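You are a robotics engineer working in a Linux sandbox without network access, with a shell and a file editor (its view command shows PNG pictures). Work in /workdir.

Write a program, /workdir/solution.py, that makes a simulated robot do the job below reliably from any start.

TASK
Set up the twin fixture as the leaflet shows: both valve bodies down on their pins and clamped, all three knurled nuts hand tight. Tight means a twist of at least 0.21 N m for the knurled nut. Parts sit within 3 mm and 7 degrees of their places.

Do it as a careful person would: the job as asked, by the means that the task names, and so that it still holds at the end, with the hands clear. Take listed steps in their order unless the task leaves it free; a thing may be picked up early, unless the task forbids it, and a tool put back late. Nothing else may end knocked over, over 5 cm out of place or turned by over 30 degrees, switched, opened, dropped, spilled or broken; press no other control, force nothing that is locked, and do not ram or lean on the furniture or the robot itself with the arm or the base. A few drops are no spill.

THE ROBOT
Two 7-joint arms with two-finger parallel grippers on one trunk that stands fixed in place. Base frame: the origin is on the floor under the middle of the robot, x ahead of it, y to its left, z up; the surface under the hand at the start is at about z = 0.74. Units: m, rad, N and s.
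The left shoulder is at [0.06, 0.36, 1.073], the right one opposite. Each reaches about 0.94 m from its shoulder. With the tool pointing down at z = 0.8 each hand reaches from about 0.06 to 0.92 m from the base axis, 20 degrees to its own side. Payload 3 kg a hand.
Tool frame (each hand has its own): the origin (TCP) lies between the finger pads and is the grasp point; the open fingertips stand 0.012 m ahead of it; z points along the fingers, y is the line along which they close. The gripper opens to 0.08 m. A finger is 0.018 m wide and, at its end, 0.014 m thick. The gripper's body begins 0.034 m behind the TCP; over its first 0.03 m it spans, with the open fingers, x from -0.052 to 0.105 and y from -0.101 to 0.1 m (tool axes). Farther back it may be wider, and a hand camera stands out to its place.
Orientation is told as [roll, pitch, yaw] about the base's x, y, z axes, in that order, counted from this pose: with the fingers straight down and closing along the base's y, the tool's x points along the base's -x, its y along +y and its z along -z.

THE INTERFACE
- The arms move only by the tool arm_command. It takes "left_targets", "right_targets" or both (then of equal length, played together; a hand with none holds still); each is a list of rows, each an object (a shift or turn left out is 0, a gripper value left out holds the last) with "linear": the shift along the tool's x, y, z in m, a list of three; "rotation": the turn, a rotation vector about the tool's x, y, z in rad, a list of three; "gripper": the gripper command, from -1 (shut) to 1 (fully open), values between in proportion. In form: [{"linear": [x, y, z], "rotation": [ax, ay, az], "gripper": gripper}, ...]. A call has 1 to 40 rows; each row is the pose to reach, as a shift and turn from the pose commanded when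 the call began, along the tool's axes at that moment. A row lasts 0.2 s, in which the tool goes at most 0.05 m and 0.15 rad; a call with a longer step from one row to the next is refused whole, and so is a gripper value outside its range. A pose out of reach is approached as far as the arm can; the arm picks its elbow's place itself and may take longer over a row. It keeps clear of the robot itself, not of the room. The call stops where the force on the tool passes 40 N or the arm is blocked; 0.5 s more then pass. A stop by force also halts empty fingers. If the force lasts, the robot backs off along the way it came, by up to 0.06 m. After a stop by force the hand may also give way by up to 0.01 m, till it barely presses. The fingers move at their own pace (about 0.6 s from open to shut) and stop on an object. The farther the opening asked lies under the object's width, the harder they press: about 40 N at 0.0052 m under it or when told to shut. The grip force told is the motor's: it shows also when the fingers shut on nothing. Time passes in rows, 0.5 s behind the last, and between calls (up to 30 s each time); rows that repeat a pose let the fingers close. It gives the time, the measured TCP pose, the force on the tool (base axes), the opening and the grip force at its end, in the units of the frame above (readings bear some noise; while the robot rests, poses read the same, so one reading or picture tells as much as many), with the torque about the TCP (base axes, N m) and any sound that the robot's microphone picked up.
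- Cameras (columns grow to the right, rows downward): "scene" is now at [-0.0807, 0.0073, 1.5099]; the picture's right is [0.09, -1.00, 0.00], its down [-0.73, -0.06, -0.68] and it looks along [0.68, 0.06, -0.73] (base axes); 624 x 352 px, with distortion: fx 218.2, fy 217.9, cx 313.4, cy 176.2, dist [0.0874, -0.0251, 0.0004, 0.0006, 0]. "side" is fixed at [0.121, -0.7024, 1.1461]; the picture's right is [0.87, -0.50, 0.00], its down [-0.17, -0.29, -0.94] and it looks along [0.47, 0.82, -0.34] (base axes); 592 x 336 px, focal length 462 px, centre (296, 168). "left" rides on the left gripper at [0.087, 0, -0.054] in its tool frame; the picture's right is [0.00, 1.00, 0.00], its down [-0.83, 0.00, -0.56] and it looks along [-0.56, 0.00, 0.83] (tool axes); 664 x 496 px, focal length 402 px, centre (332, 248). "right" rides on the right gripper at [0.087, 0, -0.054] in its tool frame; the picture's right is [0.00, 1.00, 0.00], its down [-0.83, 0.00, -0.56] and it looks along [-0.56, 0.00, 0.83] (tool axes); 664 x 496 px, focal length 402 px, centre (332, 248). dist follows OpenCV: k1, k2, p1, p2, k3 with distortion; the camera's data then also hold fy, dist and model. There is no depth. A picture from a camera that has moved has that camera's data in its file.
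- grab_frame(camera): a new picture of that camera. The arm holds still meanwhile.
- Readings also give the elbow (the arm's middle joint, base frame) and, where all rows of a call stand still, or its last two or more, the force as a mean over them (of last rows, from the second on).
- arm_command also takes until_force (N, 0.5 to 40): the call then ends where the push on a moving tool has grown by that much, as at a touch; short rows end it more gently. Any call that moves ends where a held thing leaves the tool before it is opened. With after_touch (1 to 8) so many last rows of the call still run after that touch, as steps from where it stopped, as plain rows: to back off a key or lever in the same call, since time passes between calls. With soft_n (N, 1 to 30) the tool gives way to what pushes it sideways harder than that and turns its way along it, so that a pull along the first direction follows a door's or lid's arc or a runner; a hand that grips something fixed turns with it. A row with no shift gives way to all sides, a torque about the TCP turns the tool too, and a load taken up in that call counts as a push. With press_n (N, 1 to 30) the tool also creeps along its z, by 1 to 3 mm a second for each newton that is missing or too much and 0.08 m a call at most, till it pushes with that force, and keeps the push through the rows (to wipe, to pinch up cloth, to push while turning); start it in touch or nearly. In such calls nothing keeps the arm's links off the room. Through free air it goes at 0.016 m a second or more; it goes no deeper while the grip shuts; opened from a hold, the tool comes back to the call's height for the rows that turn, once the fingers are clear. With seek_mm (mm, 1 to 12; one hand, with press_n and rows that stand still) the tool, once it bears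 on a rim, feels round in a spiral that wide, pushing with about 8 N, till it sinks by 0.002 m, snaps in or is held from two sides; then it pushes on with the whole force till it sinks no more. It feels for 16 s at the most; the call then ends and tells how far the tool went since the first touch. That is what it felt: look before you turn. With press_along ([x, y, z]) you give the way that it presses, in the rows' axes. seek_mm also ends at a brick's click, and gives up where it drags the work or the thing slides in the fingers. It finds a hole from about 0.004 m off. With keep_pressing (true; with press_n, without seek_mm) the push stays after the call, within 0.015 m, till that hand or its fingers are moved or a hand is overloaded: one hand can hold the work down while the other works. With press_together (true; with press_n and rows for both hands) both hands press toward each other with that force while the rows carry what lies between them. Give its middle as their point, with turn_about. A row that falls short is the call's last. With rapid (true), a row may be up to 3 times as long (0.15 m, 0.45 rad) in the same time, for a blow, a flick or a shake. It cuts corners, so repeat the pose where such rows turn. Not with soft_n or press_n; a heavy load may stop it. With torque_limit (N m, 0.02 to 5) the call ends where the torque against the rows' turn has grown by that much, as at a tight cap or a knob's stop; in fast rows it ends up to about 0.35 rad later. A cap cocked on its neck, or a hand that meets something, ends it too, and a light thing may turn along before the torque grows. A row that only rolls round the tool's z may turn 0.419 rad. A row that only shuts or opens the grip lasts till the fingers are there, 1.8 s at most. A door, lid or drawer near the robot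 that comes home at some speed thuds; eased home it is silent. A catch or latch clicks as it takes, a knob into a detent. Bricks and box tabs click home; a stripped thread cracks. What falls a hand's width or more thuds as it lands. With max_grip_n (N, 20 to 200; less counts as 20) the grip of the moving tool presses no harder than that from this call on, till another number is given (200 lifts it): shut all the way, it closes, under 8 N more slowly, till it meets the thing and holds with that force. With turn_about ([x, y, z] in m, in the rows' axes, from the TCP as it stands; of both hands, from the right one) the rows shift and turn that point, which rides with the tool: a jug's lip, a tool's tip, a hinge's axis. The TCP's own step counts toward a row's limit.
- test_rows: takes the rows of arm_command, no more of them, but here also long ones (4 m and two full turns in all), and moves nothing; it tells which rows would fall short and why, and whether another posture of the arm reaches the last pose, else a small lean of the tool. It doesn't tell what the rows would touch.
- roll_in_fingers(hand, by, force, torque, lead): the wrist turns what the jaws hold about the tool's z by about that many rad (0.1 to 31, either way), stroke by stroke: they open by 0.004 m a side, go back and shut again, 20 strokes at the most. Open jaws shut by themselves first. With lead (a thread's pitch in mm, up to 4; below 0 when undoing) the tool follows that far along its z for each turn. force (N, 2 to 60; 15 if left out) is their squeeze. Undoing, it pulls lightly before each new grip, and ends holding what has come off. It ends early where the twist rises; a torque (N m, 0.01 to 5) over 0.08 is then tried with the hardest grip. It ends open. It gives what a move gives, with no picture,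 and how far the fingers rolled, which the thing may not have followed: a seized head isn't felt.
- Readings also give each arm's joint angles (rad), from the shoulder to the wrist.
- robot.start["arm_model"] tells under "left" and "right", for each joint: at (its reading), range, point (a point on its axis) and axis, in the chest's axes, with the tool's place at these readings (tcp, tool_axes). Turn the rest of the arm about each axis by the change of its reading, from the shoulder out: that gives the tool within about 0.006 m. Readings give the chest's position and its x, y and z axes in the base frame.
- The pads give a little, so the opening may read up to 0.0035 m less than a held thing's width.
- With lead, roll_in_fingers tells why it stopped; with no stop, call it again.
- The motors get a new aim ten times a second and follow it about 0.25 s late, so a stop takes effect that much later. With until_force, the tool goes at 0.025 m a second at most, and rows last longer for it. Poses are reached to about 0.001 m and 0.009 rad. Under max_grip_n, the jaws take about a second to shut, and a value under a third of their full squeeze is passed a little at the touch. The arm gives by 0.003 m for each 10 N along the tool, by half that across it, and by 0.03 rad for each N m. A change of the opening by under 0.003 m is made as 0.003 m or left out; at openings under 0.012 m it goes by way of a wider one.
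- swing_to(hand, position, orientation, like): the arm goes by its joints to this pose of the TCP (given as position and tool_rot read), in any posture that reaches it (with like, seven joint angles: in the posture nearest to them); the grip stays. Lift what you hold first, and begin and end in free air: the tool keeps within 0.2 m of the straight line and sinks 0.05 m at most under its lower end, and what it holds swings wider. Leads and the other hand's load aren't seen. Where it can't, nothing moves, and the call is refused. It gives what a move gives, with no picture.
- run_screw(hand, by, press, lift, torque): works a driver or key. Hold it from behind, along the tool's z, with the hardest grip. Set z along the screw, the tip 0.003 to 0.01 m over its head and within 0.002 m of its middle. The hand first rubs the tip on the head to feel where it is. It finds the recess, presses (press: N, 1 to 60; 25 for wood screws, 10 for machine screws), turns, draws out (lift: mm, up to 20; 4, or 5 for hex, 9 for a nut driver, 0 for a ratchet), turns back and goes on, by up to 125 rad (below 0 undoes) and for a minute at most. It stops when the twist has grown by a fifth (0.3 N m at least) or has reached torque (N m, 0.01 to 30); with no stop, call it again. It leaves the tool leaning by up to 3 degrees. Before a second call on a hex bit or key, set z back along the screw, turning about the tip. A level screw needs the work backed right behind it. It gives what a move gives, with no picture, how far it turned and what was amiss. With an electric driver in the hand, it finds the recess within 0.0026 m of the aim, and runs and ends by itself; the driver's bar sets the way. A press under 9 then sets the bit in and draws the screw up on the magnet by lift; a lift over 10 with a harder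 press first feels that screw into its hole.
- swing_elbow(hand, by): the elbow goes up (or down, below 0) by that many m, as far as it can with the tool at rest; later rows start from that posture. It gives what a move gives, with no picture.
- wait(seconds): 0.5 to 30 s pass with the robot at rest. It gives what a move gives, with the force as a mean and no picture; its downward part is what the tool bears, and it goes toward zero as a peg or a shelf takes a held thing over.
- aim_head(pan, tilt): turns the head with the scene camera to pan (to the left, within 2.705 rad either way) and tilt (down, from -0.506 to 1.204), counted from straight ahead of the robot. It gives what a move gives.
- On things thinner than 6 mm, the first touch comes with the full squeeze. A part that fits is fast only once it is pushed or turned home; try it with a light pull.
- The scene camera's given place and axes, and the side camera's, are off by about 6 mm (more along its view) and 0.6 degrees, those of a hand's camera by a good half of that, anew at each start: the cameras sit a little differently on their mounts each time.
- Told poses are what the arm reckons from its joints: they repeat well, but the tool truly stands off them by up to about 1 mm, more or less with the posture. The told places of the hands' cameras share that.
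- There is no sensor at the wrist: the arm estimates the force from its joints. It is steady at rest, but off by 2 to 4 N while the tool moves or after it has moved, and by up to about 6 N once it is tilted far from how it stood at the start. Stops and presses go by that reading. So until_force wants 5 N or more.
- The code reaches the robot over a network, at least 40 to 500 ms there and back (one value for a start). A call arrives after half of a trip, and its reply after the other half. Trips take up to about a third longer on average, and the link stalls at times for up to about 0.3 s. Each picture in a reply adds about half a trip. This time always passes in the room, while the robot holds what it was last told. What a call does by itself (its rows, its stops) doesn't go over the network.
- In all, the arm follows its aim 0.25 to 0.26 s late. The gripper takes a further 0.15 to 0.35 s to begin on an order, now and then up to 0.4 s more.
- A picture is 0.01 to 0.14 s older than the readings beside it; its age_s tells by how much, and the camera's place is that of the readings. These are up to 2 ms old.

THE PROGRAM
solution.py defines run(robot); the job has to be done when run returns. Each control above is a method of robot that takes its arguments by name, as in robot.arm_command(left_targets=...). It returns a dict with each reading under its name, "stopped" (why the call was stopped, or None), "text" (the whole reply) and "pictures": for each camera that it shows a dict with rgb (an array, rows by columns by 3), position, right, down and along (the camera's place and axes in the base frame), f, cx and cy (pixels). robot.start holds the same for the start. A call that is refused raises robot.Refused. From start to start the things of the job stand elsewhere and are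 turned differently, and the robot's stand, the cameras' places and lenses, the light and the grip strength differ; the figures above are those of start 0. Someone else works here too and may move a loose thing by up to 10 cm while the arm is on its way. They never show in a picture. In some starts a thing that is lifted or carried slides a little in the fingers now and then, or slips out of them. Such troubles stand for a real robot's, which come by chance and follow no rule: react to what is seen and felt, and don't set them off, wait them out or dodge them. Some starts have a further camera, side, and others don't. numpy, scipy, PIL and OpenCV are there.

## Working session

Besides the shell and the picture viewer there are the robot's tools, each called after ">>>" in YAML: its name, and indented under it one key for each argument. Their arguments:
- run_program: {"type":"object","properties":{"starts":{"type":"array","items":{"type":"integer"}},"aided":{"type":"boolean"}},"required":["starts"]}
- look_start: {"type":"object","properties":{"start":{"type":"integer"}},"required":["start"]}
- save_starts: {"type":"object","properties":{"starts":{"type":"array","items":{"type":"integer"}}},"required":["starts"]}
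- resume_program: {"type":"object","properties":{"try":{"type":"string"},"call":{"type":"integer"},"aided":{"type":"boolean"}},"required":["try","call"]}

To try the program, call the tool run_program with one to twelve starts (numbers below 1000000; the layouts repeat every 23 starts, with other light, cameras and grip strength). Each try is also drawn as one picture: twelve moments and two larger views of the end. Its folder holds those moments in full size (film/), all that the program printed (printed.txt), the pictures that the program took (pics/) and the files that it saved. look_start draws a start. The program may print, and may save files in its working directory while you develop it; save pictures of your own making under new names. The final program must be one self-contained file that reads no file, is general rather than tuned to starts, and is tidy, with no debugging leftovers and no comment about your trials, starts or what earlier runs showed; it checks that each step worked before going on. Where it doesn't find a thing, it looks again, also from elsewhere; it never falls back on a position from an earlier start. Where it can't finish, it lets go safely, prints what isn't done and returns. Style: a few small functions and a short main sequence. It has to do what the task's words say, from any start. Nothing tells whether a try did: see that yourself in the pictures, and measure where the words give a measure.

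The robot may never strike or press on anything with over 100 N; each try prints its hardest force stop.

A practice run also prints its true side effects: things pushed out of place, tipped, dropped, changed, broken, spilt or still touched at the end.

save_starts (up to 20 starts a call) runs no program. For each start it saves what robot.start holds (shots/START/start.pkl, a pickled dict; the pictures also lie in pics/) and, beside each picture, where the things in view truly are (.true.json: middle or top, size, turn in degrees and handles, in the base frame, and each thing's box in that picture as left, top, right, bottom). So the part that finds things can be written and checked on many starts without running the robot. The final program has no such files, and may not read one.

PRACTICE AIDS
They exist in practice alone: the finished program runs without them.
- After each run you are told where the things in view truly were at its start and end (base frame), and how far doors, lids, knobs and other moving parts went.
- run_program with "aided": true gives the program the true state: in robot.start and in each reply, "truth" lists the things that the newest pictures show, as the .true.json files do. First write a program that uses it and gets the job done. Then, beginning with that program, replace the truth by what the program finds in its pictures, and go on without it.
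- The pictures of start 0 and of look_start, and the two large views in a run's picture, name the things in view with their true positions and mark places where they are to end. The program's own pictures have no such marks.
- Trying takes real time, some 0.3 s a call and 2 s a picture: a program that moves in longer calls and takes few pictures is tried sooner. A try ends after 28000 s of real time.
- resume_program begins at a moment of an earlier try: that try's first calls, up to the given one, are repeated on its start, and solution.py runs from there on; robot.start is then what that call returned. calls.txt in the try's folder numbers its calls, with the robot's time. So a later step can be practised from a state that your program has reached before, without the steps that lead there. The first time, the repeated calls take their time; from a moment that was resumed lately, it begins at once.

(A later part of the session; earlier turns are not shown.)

View /workdir/tmp/o.png

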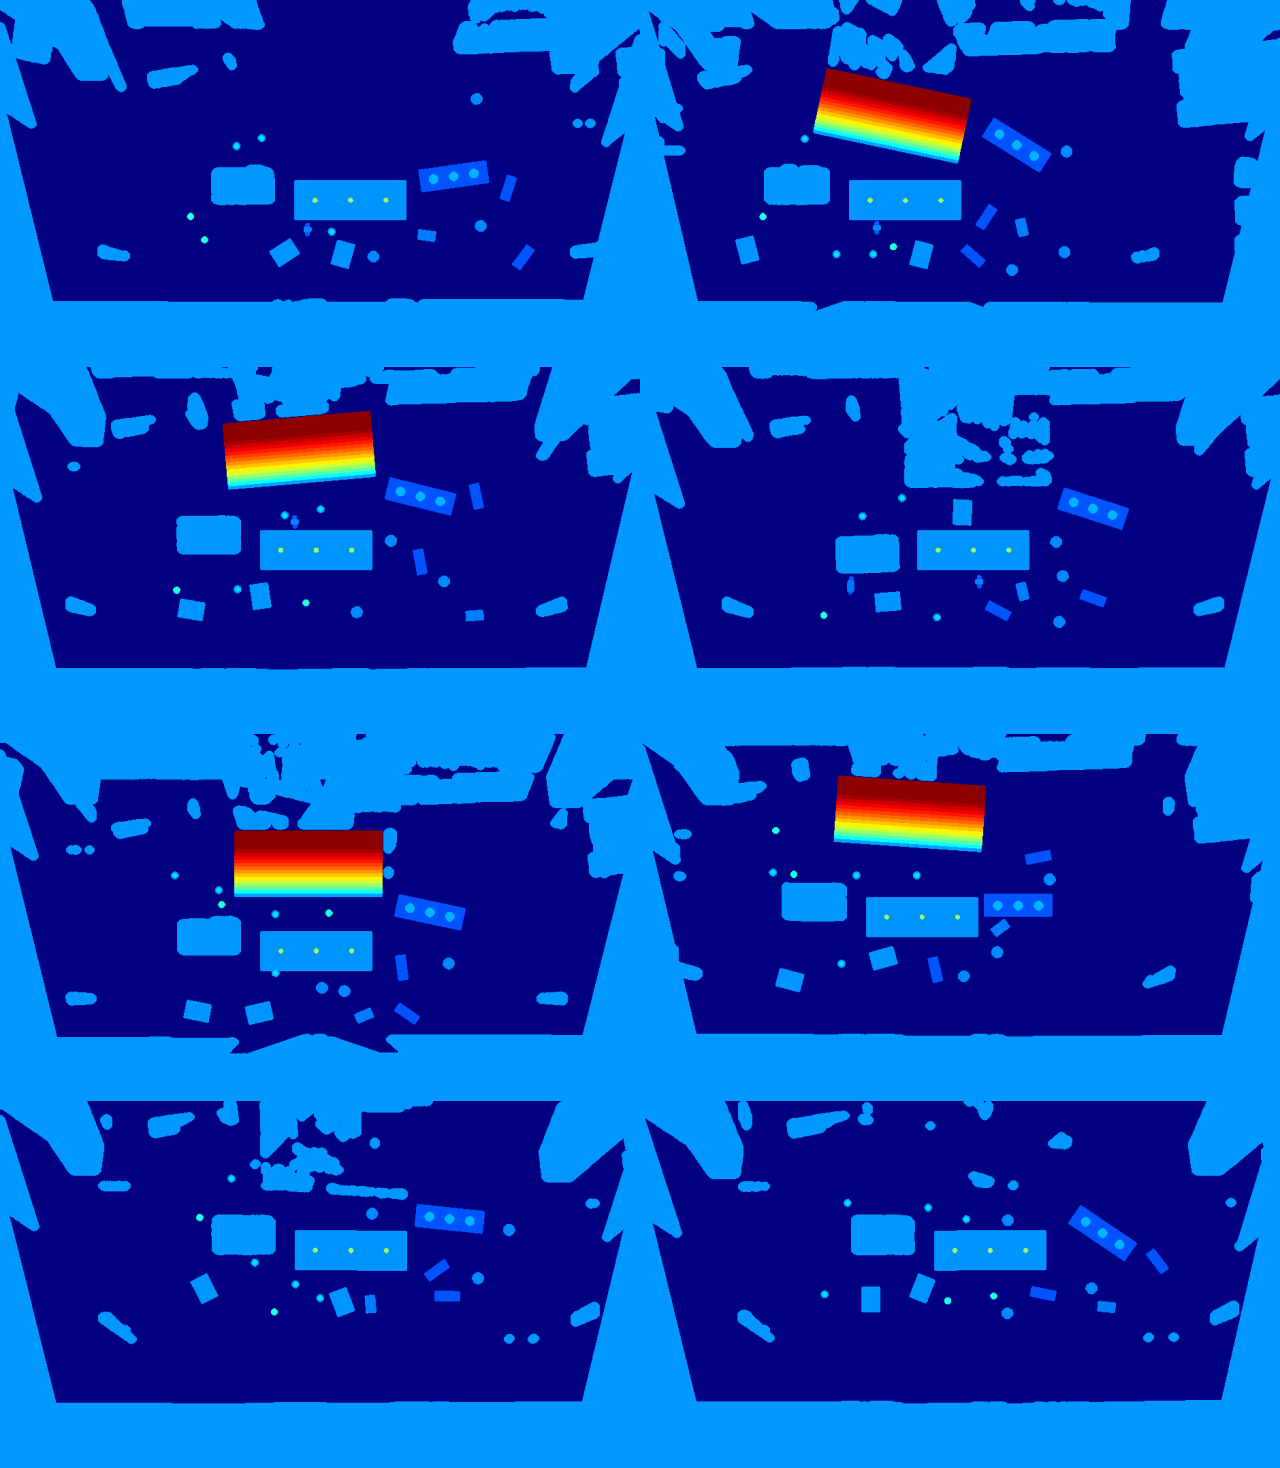

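```bash
cd /workdir; ls; ls runs; wc -l src/* dev/*
```

```text
__pycache__
ba0.py
ba1.py
build.sh
dev
lib0.py
meas.py
mm.py
mont.py
off.py
pics
runs
shots
solution.py
src
start0
survey_collect.py
t1.py
t10.py
t11.py
t12.py
t2.py
t3.py
t4.py
t5.py
t6.py
t7.py
t8.py
t9.py
tab.py
tmp
002_start1
004_start0
005_start0
006_start0
007_start12
007_start14
007_start16
007_start17
007_start2
007_start3
007_start4
007_start6
008_start0
009_start0
  203 src/a_core.py
  296 src/b_vision.py
  103 src/c_bench.py
   56 src/d_arm.py
   61 dev/exp1.py
   25 dev/spy.py
  744 total
```

```bash
cd /workdir; cat src/a_core.py src/b_vision.py
```

```text
"""Sets up the twin fixture in the leaflet's order: pins, valve bodies, heel posts, clamps, washers, nuts.

Parts are found by fitting their outlines in the hand cameras, which are first calibrated on the fixture's
holes. Poses are 4 x 4 matrices in the base frame; a part's own origin is the middle of its foot.
"""
from dataclasses import dataclass
from functools import cached_property
from itertools import combinations, product

import cv2
import numpy as np
from scipy.ndimage import map_coordinates
from scipy.optimize import least_squares
from scipy.spatial.transform import Rotation

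MM = 0.001
QUARTER = np.pi / 2
inv, norm = np.linalg.inv, np.linalg.norm


class Failed(Exception):
    """A step did not work out."""


# ---------------------------------------------------------------- poses

def shift(x=0.0, y=0.0, z=0.0):
    pose = np.eye(4)
    pose[:3, 3] = x, y, z
    return pose


def turn(x=0.0, y=0.0, z=0.0):
    pose = np.eye(4)
    pose[:3, :3] = cv2.Rodrigues(np.array([x, y, z], float))[0]
    return pose


def twist(six):
    return shift(*six[:3]) @ turn(*six[3:6])


def apply(pose, points):
    return points @ pose[:3, :3].T + pose[:3, 3]


def rotvec(pose):
    return Rotation.from_matrix(pose[:3, :3]).as_rotvec()


def about(point, motion):
    return shift(*point) @ motion @ shift(*-np.asarray(point))


def raised(pose, height):
    return shift(z=height) @ pose


def heading(vector):
    return np.arctan2(vector[1], vector[0])


def wrap(angle):
    return (angle + np.pi) % (2 * np.pi) - np.pi


def spins(count):
    return np.array([turn(z=2 * np.pi * i / count) for i in range(count)])


SAME, DOWN = np.eye(4), turn(y=np.pi)


def tool_pose(point, yaw, pitch=0.0):
    """The tool at a point; a positive pitch raises its camera."""
    return shift(*point) @ turn(z=yaw) @ turn(y=pitch) @ DOWN


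# ---------------------------------------------------------------- the things (sizes in mm)

def ring(diameter, z, x=0, y=0):
    angles = np.linspace(0, 2 * np.pi, 32, endpoint=False)
    return MM * np.c_[x + diameter / 2 * np.cos(angles), y + diameter / 2 * np.sin(angles), np.full(32, z)]


def lathe(*profile, y=0):
    return np.vstack([ring(*step, y=y) for step in profile])


def prism(width, *profile):
    return MM * np.array([[x, y, z] for x, z in profile for y in (-width / 2, width / 2)])


def block(length, width, low, high):
    return prism(width, *product((-length / 2, length / 2), (low, high)))


def bores(low, high, *holes):
    return [(ring(d, z, x, y), way) for d, x, y in holes for z, way in ((high, 1), (low, -1))]


FLIPPED, ON_END, ON_SIDE = turn(x=np.pi), turn(y=-QUARTER), turn(x=QUARTER)


@dataclass(eq=False)
class Kind:
    name: str
    solids: list                # convex pieces
    marks: list = ()            # flat outlines, each with the way it faces (+1 up, -1 down)
    grips: tuple = ()           # places for the pads: height, width there, the axis along that width, depth in the jaws
    entry: float = 0            # how far above its seat it first meets the fixture
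    colour: str = ''
    hue: float = 0              # how far its edges show in hue rather than in brightness
    shiny: bool = False         # its sides mirror the bench, so only its marks show
    tumbles: tuple = ()         # the other ways it can lie than upright
    symmetry: int = 0           # like turns about its axis; 0 if round
    reversible: bool = False    # both ends are alike

    def __post_init__(self):
        self.points = np.vstack(self.solids)
        self.height = self.points[:, 2].max()
        self.middle = np.array([0, 0, self.height / 2])


X, Y = 0, 1
PIN = Kind('locating pin',
           [lathe((5.6, 0), (7.9, 2.3), (7.9, 12)), lathe((17, 12), (17.9, 12.5), (17.9, 21.5), (17, 22)),
            lathe((7.9, 22), (7.9, 31.7), (5.6, 34))],
           grips=((30, 7.9, Y, 7), (21, 17.9, Y, 8.5)), entry=12,
           colour='yellow', hue=0.75, tumbles=(ON_END,), reversible=True)
POST = Kind('heel post',
            [lathe((6.4, 0), (7.8, 1), (7.8, 12)), lathe((15.7, 12), (15.7, 41.8)), lathe((6, 42), (6, 47), (4, 49))],
            grips=((32, 15.7, Y, 7), (32, 15.7, Y, 10), (31, 15.7, Y, 11.5)), entry=12, colour='red', tumbles=(ON_END,))
BODY = Kind('valve body', [block(70, 50, 0, 20)],
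            [(block(69.8, 49.8, 19.9, 19.9), 1)] + bores(0, 20, (8.6, -22, 0), (8.6, 22, 0), (12, 0, -12), (12, 0, 12)),
            grips=((11, 50, Y, 7), (11, 70, X, 7)), entry=12, shiny=True, symmetry=2)
STRAP = Kind('strap clamp', [prism(25.6, (-35, 0), (-35, 12), (19, 12), (35, 5.2), (35, 0))],
             bores(0, 12, (9.4, 7, 0), (7, -23, 0)),
             grips=((7, 25.6, Y, 7), (8, 25.6, Y, 10), (4, 70, X, 9.5), (4, 70, X, 13)), entry=26,
             colour='blue', hue=0.5, tumbles=(FLIPPED, ON_SIDE, inv(ON_SIDE)), symmetry=1)
BRIDGE = Kind('bridge clamp', [block(47.7, 25.7, 5.2, 17), block(28.5, 25.7, 0, 5.2)], bores(0, 17, (9.4, 0, 0)),
              grips=((11, 25.7, Y, 7.5), (11, 25.7, Y, 11), (11, 47.7, X, 7.5)), entry=31,
              colour='yellow', hue=0.5, tumbles=(FLIPPED, ON_SIDE, ON_END), symmetry=2)
WASHER = Kind('washer', [lathe((22.8, 0.4), (22.8, 4.6))], bores(0.6, 4.4, (9, 0, 0)),
              grips=((2.5, 22.8, Y, 8), (2.5, 22.8, Y, 10.3)), entry=9, reversible=True)
NUT = Kind('knurled nut', [lathe((18, 0), (18, 8)), lathe((29.6, 8.5), (29.6, 18.5))], bores(1, 17.8, (7.8, 0, 0)),
           grips=((13.5, 29.6, Y, 4.5), (13.5, 29.6, Y, 8), (13.5, 29.6, Y, 11)), entry=2,
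           colour='dark', tumbles=(FLIPPED, ON_END))

# The fixture's origin is the middle of its top; its y runs along the studs.
HOLES = [(8.3, 0, y) for y in (-134, -72, -28, 28, 72, 134)]
SCREWS = [(12.8, x, y) for x in (-40, 40) for y in (-148, 148)]
STUDS = (0, -104, 104)
PLATE = Kind('fixture', [block(112, 324, -20, 0)] + [lathe((9, 0), (9, 56), y=y) for y in STUDS],
             [(ring(d, 0, x, y), 1) for d, x, y in HOLES + SCREWS], shiny=True)

# The leaflet's steps: each part with its seat on the fixture (y, z and turn).
STEPS = ([(PIN, y, -12, 0) for y in (-72, -28, 28, 72)] + [(BODY, y, 10, QUARTER) for y in (-50, 50)]
         + [(POST, y, -12, 0) for y in (-134, 134)]
         + [(BRIDGE, 0, 25, QUARTER), (STRAP, -111, 30, QUARTER), (STRAP, 111, 30, -QUARTER)]
         + [(WASHER, y, 42, 0) for y in STUDS] + [(NUT, y, 47, 0) for y in STUDS])

# A washer is let go on its stud and a nut is set on the stud's tip, so far above their seats.
LET_GO = {WASHER: 5 * MM, NUT: 7.8 * MM}

# The leaflet leans back from the front edge of its foot; the washers wait on a board's pegs.
LEAFLET = [apply(shift((x - 90) * MM), block(10, 430, 0, min(22 + 1.75 * x, 265))) for x in range(0, 190, 10)]
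PEGS = (-60, 0, 60)
BOARD = [block(62, 196, 0, 12)] + [lathe((20, 0), (20, 20.5), y=y) for y in PEGS]


@dataclass(eq=False)
class Part:
    kind: Kind
    pose: np.ndarray
    score: float = 1.0

    @property
    def middle(self):
        return apply(self.pose, self.kind.middle)

    @property
    def solids(self):
        return [apply(self.pose, solid) for solid in self.kind.solids]

    def distance(self, other):
        return norm(self.middle - other.middle)

    def lean(self, other):
        """The angle between the two poses, as far as it shows."""
        axes = (self.pose[:3, :3] * other.pose[:3, :3]).sum(0)
        upward = abs(axes[2]) if self.kind.reversible else axes[2]
        forward = (1, axes[0], abs(axes[0]))[self.kind.symmetry]
        return np.arccos(np.clip(min(upward, forward), -1, 1))

    def matches(self, other, distance=4 * MM, angle=0.3):
        return self.kind is other.kind and self.distance(other) < distance and self.lean(other) < angle


def resting(kind, attitude, point):
    """The pose of a part that lies on a level top with its middle over the point."""
    pose = attitude @ shift(*-kind.middle)
    return shift(point[0], point[1], point[2] - apply(pose, kind.points)[:, 2].min()) @ pose


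# ---------------------------------------------------------------- pictures

CAMERA = np.array([[0, -0.8268, -0.5625, 0.0867], [1, 0, 0, 0], [0, -0.5625, 0.8268, -0.0538], [0, 0, 0, 1]])
ON_BENCH = (0.02, 0.02, 0, 0, 0, 0.3)


def disc(size):
    return cv2.getStructuringElement(cv2.MORPH_ELLIPSE, (size, size))


def hull(pixels):
    return cv2.convexHull(pixels.astype(np.float32))


def paint(image, pixels, value=1):
    cv2.fillConvexPoly(image, np.round(hull(pixels) * 16).astype(np.int32), value, shift=4)


def pad_boxes(width):
    """The two fingertips at an opening, in the tool's frame."""
    return [apply(shift(y=side * (width / 2 + 7 * MM)), block(18, 14, -6, 12)) for side in (-1, 1)]


class View:
    """A picture of a hand's camera, taken with the fingers this wide apart."""

    def __init__(self, picture, width):
        axes = np.array([picture['right'], picture['down'], picture['along']]).T
        self.told = shift(*picture['position']) @ turn(*Rotation.from_matrix(axes).as_rotvec())
        self.rgb = cv2.GaussianBlur(np.asarray(picture['rgb'], np.float32), (0, 0), 0.7)
        self.f, self.centre = picture['f'], np.array([picture['cx'], picture['cy']]) - 0.5
        self.size = np.array(self.rgb.shape[1::-1])
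        self.width = width
        self.correct(SAME, SAME)

    def correct(self, mount, base):
        """Takes in how the camera sits off its told place on the hand, and the arm off its own."""
        self.tool, self.camera = base @ self.told @ inv(CAMERA), base @ self.told @ mount
        self.to_camera, self.eye = inv(self.camera), self.camera[:3, 3]

    def project(self, points):
        local = apply(self.to_camera, np.atleast_2d(points))
        return self.centre + self.f * local[:, :2] / np.maximum(local[:, 2:], 0.01)

    def on_level(self, pixels, z):
        """Where the rays through these pixels meet the height z."""
        pixels = np.atleast_2d(pixels)
        rays = np.c_[(pixels - self.centre) / self.f, np.ones(len(pixels))] @ self.camera[:3, :3].T
        return self.eye + rays * (z - self.eye[2]) / np.minimum(rays[:, 2:], -0.01)

    def shows(self, pixels, margin=3):
        return ((pixels > margin) & (pixels < self.size - 1 - margin)).all(axis=1)

    def cover(self, solids):
        """The mask of the pixels that these convex solids take up."""
        mask = np.zeros(self.rgb.shape[:2], np.uint8)
        for solid in solids:
            paint(mask, self.project(solid))
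        return mask

    @cached_property
    def free(self):
        """The mask of the pixels that the fingers leave free."""
        pads = pad_boxes(self.width)
        roots = [np.vstack([pad[::2], pad + [0, np.sign(pad[0, 1]) * 14 * MM, -30 * MM]]) for pad in pads]
        return 1 - cv2.dilate(self.cover([apply(self.tool, solid) for solid in pads + roots]), disc(13))

    def sees(self, points):
        pixels = self.project(points)
        return self.shows(pixels, 0).all() and self.free[tuple(pixels.astype(int).T[::-1])].all()

    @cached_property
    def masks(self):
        """The pixels sorted by their colour against the bench's own green."""
        sample = self.rgb[::4, ::4].reshape(-1, 3)
        green = (sample[:, 1] > 1.22 * sample[:, 0]) & (sample[:, 1] > 0.95 * sample[:, 2])
        sample = sample[green] if green.any() else sample
        bench = np.median(sample[sample[:, 1] >= 0.8 * np.percentile(sample[:, 1], 80)], axis=0)
        image = cv2.GaussianBlur(self.rgb, (0, 0), 0.8) / bench + 0.02
        red, light, blue = image[..., 0] / image[..., 1], image[..., 1], image[..., 2] / image[..., 1]
        masks = {'red': (red > 2.0) & (blue > 0.7), 'yellow': (blue < 0.84) & (red > 1.08), 'blue': blue > 1.38}
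        plain = ~(masks['red'] | masks['yellow'] | masks['blue'])
        masks['dark'] = plain & ((blue > 1.055) & (light < 1.3) | (light < 0.36))
        masks['bench'] = plain & (red < 1.12) & (abs(blue - 1) < 0.08) & (light > 0.3)
        return {name: cv2.morphologyEx(mask.astype(np.uint8), cv2.MORPH_CLOSE, disc(3)) & self.free for name, mask in masks.items()}


def outline(view, kind, pose):
    """Points along the edges that a part shows, with the edges' normals in the picture."""
    eye = apply(inv(pose), view.eye)
    solids = [] if kind.shiny else kind.solids
    shapes = [apply(pose, s) for s in solids + [m for m, way in kind.marks if way * (eye[2] - m[0, 2]) > 0.015]]
    flat = [view.project(shape) for shape in shapes]
    points, normals = [np.empty((0, 3))], [np.empty((0, 2))]
    for index, (shape, pixels) in enumerate(zip(shapes, flat)):
        loop = cv2.convexHull(pixels.astype(np.float32), returnPoints=False).ravel()
        loop = np.r_[loop, loop[0]]
        steps = np.diff(pixels[loop], axis=0)
        lengths = np.r_[0, np.cumsum(norm(steps, axis=1))]
        at = np.linspace(0, lengths[-1], int(np.clip(lengths[-1] / 2, 12, 150)), endpoint=False)
        along = steps[np.searchsorted(lengths, at, 'right').clip(1, len(steps)) - 1]
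        spots = np.c_[tuple(np.interp(at, lengths, shape[loop, axis]) for axis in range(3))]
        others = [hull(flat[i]) for i in range(len(solids)) if i != index and index < len(solids)]
        free = [all(cv2.pointPolygonTest(h, tuple(p), True) < -0.7 for h in others) for p in view.project(spots)]
        points.append(spots[free])
        normals.append((along[:, ::-1] * [1, -1] / (norm(along, axis=1, keepdims=True) + 1e-9))[free])
    return np.vstack(points), np.vstack(normals)


def hidden(view, points, boxes):
    """Which points lie behind any of the boxes, which are square to the tool."""
    to_tool = inv(view.tool)
    eye, rays = apply(to_tool, view.eye), (points - view.eye) @ to_tool[:3, :3].T + 1e-12
    behind = np.zeros(len(points), bool)
    for box in boxes:
        near, far = np.sort([(box.min(0) - 0.4 * MM - eye) / rays, (box.max(0) + 0.4 * MM - eye) / rays], axis=0)
        behind |= (near.max(1) < far.min(1)) & (near.max(1) < 1)
    return behind


def edges(view, kind, pose, reach):
    """For each outline point in sight: the point, its normal, the nearest strong edge, and whether there is one."""
    points, normals = outline(view, kind, pose)
    pixels = view.project(points)
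    seen = view.shows(pixels) & ~hidden(view, points, pad_boxes(view.width))
    points, normals, pixels = points[seen], normals[seen], pixels[seen]
    offsets = np.arange(-reach - 0.5, reach + 0.6, 0.25)
    probes = pixels[:, None] + offsets[:, None] * normals[:, None]
    colours = np.stack([map_coordinates(view.rgb[..., c], probes.T[::-1], order=1, mode='nearest').T for c in range(3)], -1)
    light = colours.sum(2, keepdims=True) + 30
    shades = np.dstack([(1 - kind.hue) * colours / np.sqrt(light.mean(1, keepdims=True)), 27 * kind.hue * colours / light])
    slope = norm(shades[:, 4:] - shades[:, :-4], axis=2)
    offsets = offsets[2:-2]
    best = (slope * np.exp(-0.5 * (offsets / reach) ** 2)).argmax(1)
    peak = slope[np.arange(len(best)), best]
    weights = np.maximum(slope - 0.7 * peak[:, None], 0) * (abs(offsets - offsets[best, None]) <= 1.5)
    found = (weights * offsets).sum(1) / (weights.sum(1) + 1e-9)
    return points, normals, pixels + found[:, None] * normals, (peak > 0.3) & (abs(found) < reach - 0.3)


def fit(views, kind, pose, slack=ON_BENCH, axes=SAME, reaches=(5, 3, 2)):
    """Moves a pose till its outline lies on the pictures' edges; gives it and the share of the outline that does.

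    slack is how far it may be off along and about the given axes.
    """
    frame = shift(*apply(pose, kind.middle)) @ turn(*rotvec(axes))
    slack, moved = np.array(slack, float), np.zeros(6)
    posed = lambda six: frame @ twist(six) @ inv(frame) @ pose
    for reach in reaches:
        found = [(view, *edges(view, kind, posed(moved), reach)) for view in views]
        to_part, sharp = inv(posed(moved)), np.concatenate([entry[4] for entry in found])
        if sharp.sum() < 12:
            return pose, 0.0

        def misses(six):
            motion = posed(six) @ to_part
            return np.concatenate([((v.project(apply(motion, p)) - q) * n).sum(1) for v, p, n, q, _ in found])[sharp]

        miss = misses(moved)
        slopes = np.array([(misses(moved + 1e-5 * unit) - miss) / 1e-5 * s for unit, s in zip(np.eye(6), slack)]).T
        step, so_far = np.zeros(6), moved / np.maximum(slack, 1e-12)
        for scale in np.geomspace(reach / 2, 0.5, 6):
            weighted = slopes.T * 0.2 / (1 + ((miss + slopes @ step) / scale) ** 2)
            step = -np.linalg.solve(weighted @ slopes + np.eye(6), weighted @ miss + so_far)
        moved = moved + step * slack
    return posed(moved), float((abs(misses(moved)) < 0.8).sum() / len(sharp))


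def spots(view, contrasts=(0.66,)):
    """The middles of the small, round, dark spots in a picture: holes and screw heads."""
    grey, found = view.rgb.mean(2) + 1, []
    against = grey / cv2.morphologyEx(grey, cv2.MORPH_CLOSE, disc(31))
    for contrast in contrasts:
        for contour in cv2.findContours((against < contrast).astype(np.uint8), cv2.RETR_LIST, cv2.CHAIN_APPROX_NONE)[0]:
            if len(contour) >= 8:
                middle, (short, long), _ = cv2.fitEllipse(contour)
                oval = cv2.contourArea(contour) > 0.68 * short * long and 2.5 < short and long < min(45, 3 * short)
                if oval and all(norm(np.subtract(middle, other)) > 1.5 for other in found):
                    found.append(middle)
    return np.reshape(found, (-1, 2))


def find_plate(view, z):
    """The fixture's pose that explains most dark spots in a picture, and how many these are."""
    pattern = MM * np.array([(x, y, 0) for _, x, y in HOLES + SCREWS])
    holes, best = view.on_level(spots(view), z), (None, 0)
    for a, b in combinations(holes[np.argsort(holes[:, 1])], 2):
        for c, d in combinations(pattern[:len(HOLES)], 2):
            if abs(norm(b - a) - (d - c)[1]) < 5 * MM:
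                pose = shift(*(a + b) / 2) @ turn(z=heading(b - a) - QUARTER) @ shift(*-(c + d) / 2)
                count = (norm(apply(pose, pattern)[:, None] - holes, axis=2).min(1) < 4 * MM).sum()
                best = max(best, (pose, count), key=lambda entry: entry[1])
    return best


def solve_mount(views, plate):
    """The camera mount and the fixture's pose that agree best with these pictures of its holes."""
    found = []
    for view in views:
        pose, count = find_plate(view, plate[2, 3])
        if count >= 5 and norm(pose - plate) < 0.05:
            pose, _ = fit([view], PLATE, pose, (0.01, 0.01, 0.01, 0.03, 0.03, 0.03))
            points, normals, pixels, sharp = edges(view, PLATE, pose, 2)
            found.append((view, apply(inv(pose), points[sharp]), normals[sharp], pixels[sharp]))
    if len(found) < 3:
        raise Failed('the fixture shows in too few pictures to calibrate on')

    def misses(x):
        pose = plate @ twist([*x[6:9], 0, 0, x[9]])
        for view in views:
            view.correct(twist(x[:6]), SAME)
        return np.concatenate([((v.project(apply(pose, p)) - q) * n).sum(1) for v, p, n, q in found] + [x[:6] * 100])

    x = least_squares(misses, np.zeros(10), loss='soft_l1', f_scale=0.5, x_scale=MM).x
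    if np.median(abs(misses(x))) > 0.7:
        raise Failed('the camera could not be calibrated')
    return twist(x[:6]), plate @ twist([*x[6:9], 0, 0, x[9]])


# ---------------------------------------------------------------- finding parts

def blob_guesses(view, kind, contour, z, bears):
    """For each way a part can lie, the pose whose shape is most like a blob of its colour."""
    x, y, width, height = cv2.boundingRect(contour)
    corner = np.array([x - width // 2, y - height // 2])
    blob = cv2.fillPoly(np.zeros((2 * height, 2 * width), np.uint8), [contour - corner], 1)
    middle = np.argwhere(blob).mean(0)[::-1] + corner

    def likeness(pose):
        shape = np.zeros_like(blob)
        for solid in kind.solids:
            paint(shape, view.project(apply(pose, solid)) - corner)
        return (shape & blob).sum() / (shape | blob).sum()

    for rest in (SAME, *kind.tumbles):
        level = apply(resting(kind, rest, (0, 0, z)), kind.middle)[2]
        point = np.r_[view.on_level(middle, level)[0, :2], z]
        if bears(point) and likeness(resting(kind, rest, point)) > 0.15:
            turns = 1 if kind.symmetry == 0 and abs(rest[2, 2]) > 0.9 else 24
            pose = max((resting(kind, spin @ rest, point) for spin in spins(turns)), key=likeness)
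            if likeness(pose) > 0.5:
                yield pose
                if turns > 1 and not kind.reversible:
                    yield about(point, turn(z=np.pi)) @ pose


def guesses(view, kind, marks, ground, z, bears):
    """Rough poses on a top at height z, from coloured blobs and from holes."""
    if kind.colour:
        for contour in cv2.findContours(view.masks[kind.colour] & ground, cv2.RETR_EXTERNAL, cv2.CHAIN_APPROX_SIMPLE)[0]:
            if 60 < cv2.contourArea(contour) < 40000:
                yield from blob_guesses(view, kind, contour, z, bears)
    holes = view.on_level(marks, z + kind.height - MM) * [1, 1, 0] + [0, 0, z]
    holes = holes[bears(holes)]
    if kind in (WASHER, NUT):
        yield from (shift(*hole) for hole in holes)
    if kind is BODY:
        for (a, b), (spacing, yaw) in product(combinations(holes, 2), ((44 * MM, 0), (24 * MM, QUARTER))):
            if abs(norm(b - a) - spacing) < 2 * MM and (norm(holes - (a + b) / 2, axis=1) < 24 * MM).sum() >= 3:
                yield shift(*(a + b) / 2) @ turn(z=heading(b - a) + yaw)


def colour_match(view, part):
    """How well a part's shape agrees with the patch of its colour, from 0 to 1."""
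    if not part.kind.colour:
        return 1.0
    shape = view.cover(part.solids) & view.free
    patch = view.masks[part.kind.colour] & cv2.dilate(shape, np.ones((2 * int(np.sqrt(shape.sum()) / 6) + 1,) * 2))
    return min(1.0, (shape & patch).sum() / max((shape | patch).sum(), 1) / (0.6 if part.kind is NUT else 0.85))


def sighting(view, kind, pose):
    """Fits a guess to a picture and scores it; a part is upright unless it clearly isn't."""
    if not view.sees(apply(pose, kind.middle)) or colour_match(view, Part(kind, pose)) < 0.3:
        return Part(kind, pose, 0.0)
    part = Part(kind, *fit([view], kind, pose, reaches=(5, 3, 2) if kind.colour else (2.5, 2)))
    part.score *= colour_match(view, part) * (1.0 if pose[2, 2] > 0.9 else 0.9)
    return part


def vote(views, seen):
    """The parts that the pictures agree on, best first; each explains away other sightings of its pixels."""
    def support(part):
        scores = [max((other.score for other in found if part.matches(other)), default=0) for found in seen]
        return sum(scores) / sum(score > 0 or view.sees(apply(part.pose, part.kind.points)) for view, score in zip(views, scores))

    parts = []
    while any(seen):
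        best = max((part for found in seen for part in found), key=lambda part: support(part) + 0.01 * part.score)
        parts.append(Part(best.kind, best.pose, support(best)))
        shapes = [hull(view.project(np.vstack(best.solids))) for view in views]
        seen = [[part for part in found if cv2.pointPolygonTest(shape, tuple(view.project(part.middle)[0]), True) < -3]
                for view, shape, found in zip(views, shapes, seen)]
    return [part for part in parts if part.score > 0.25]
```

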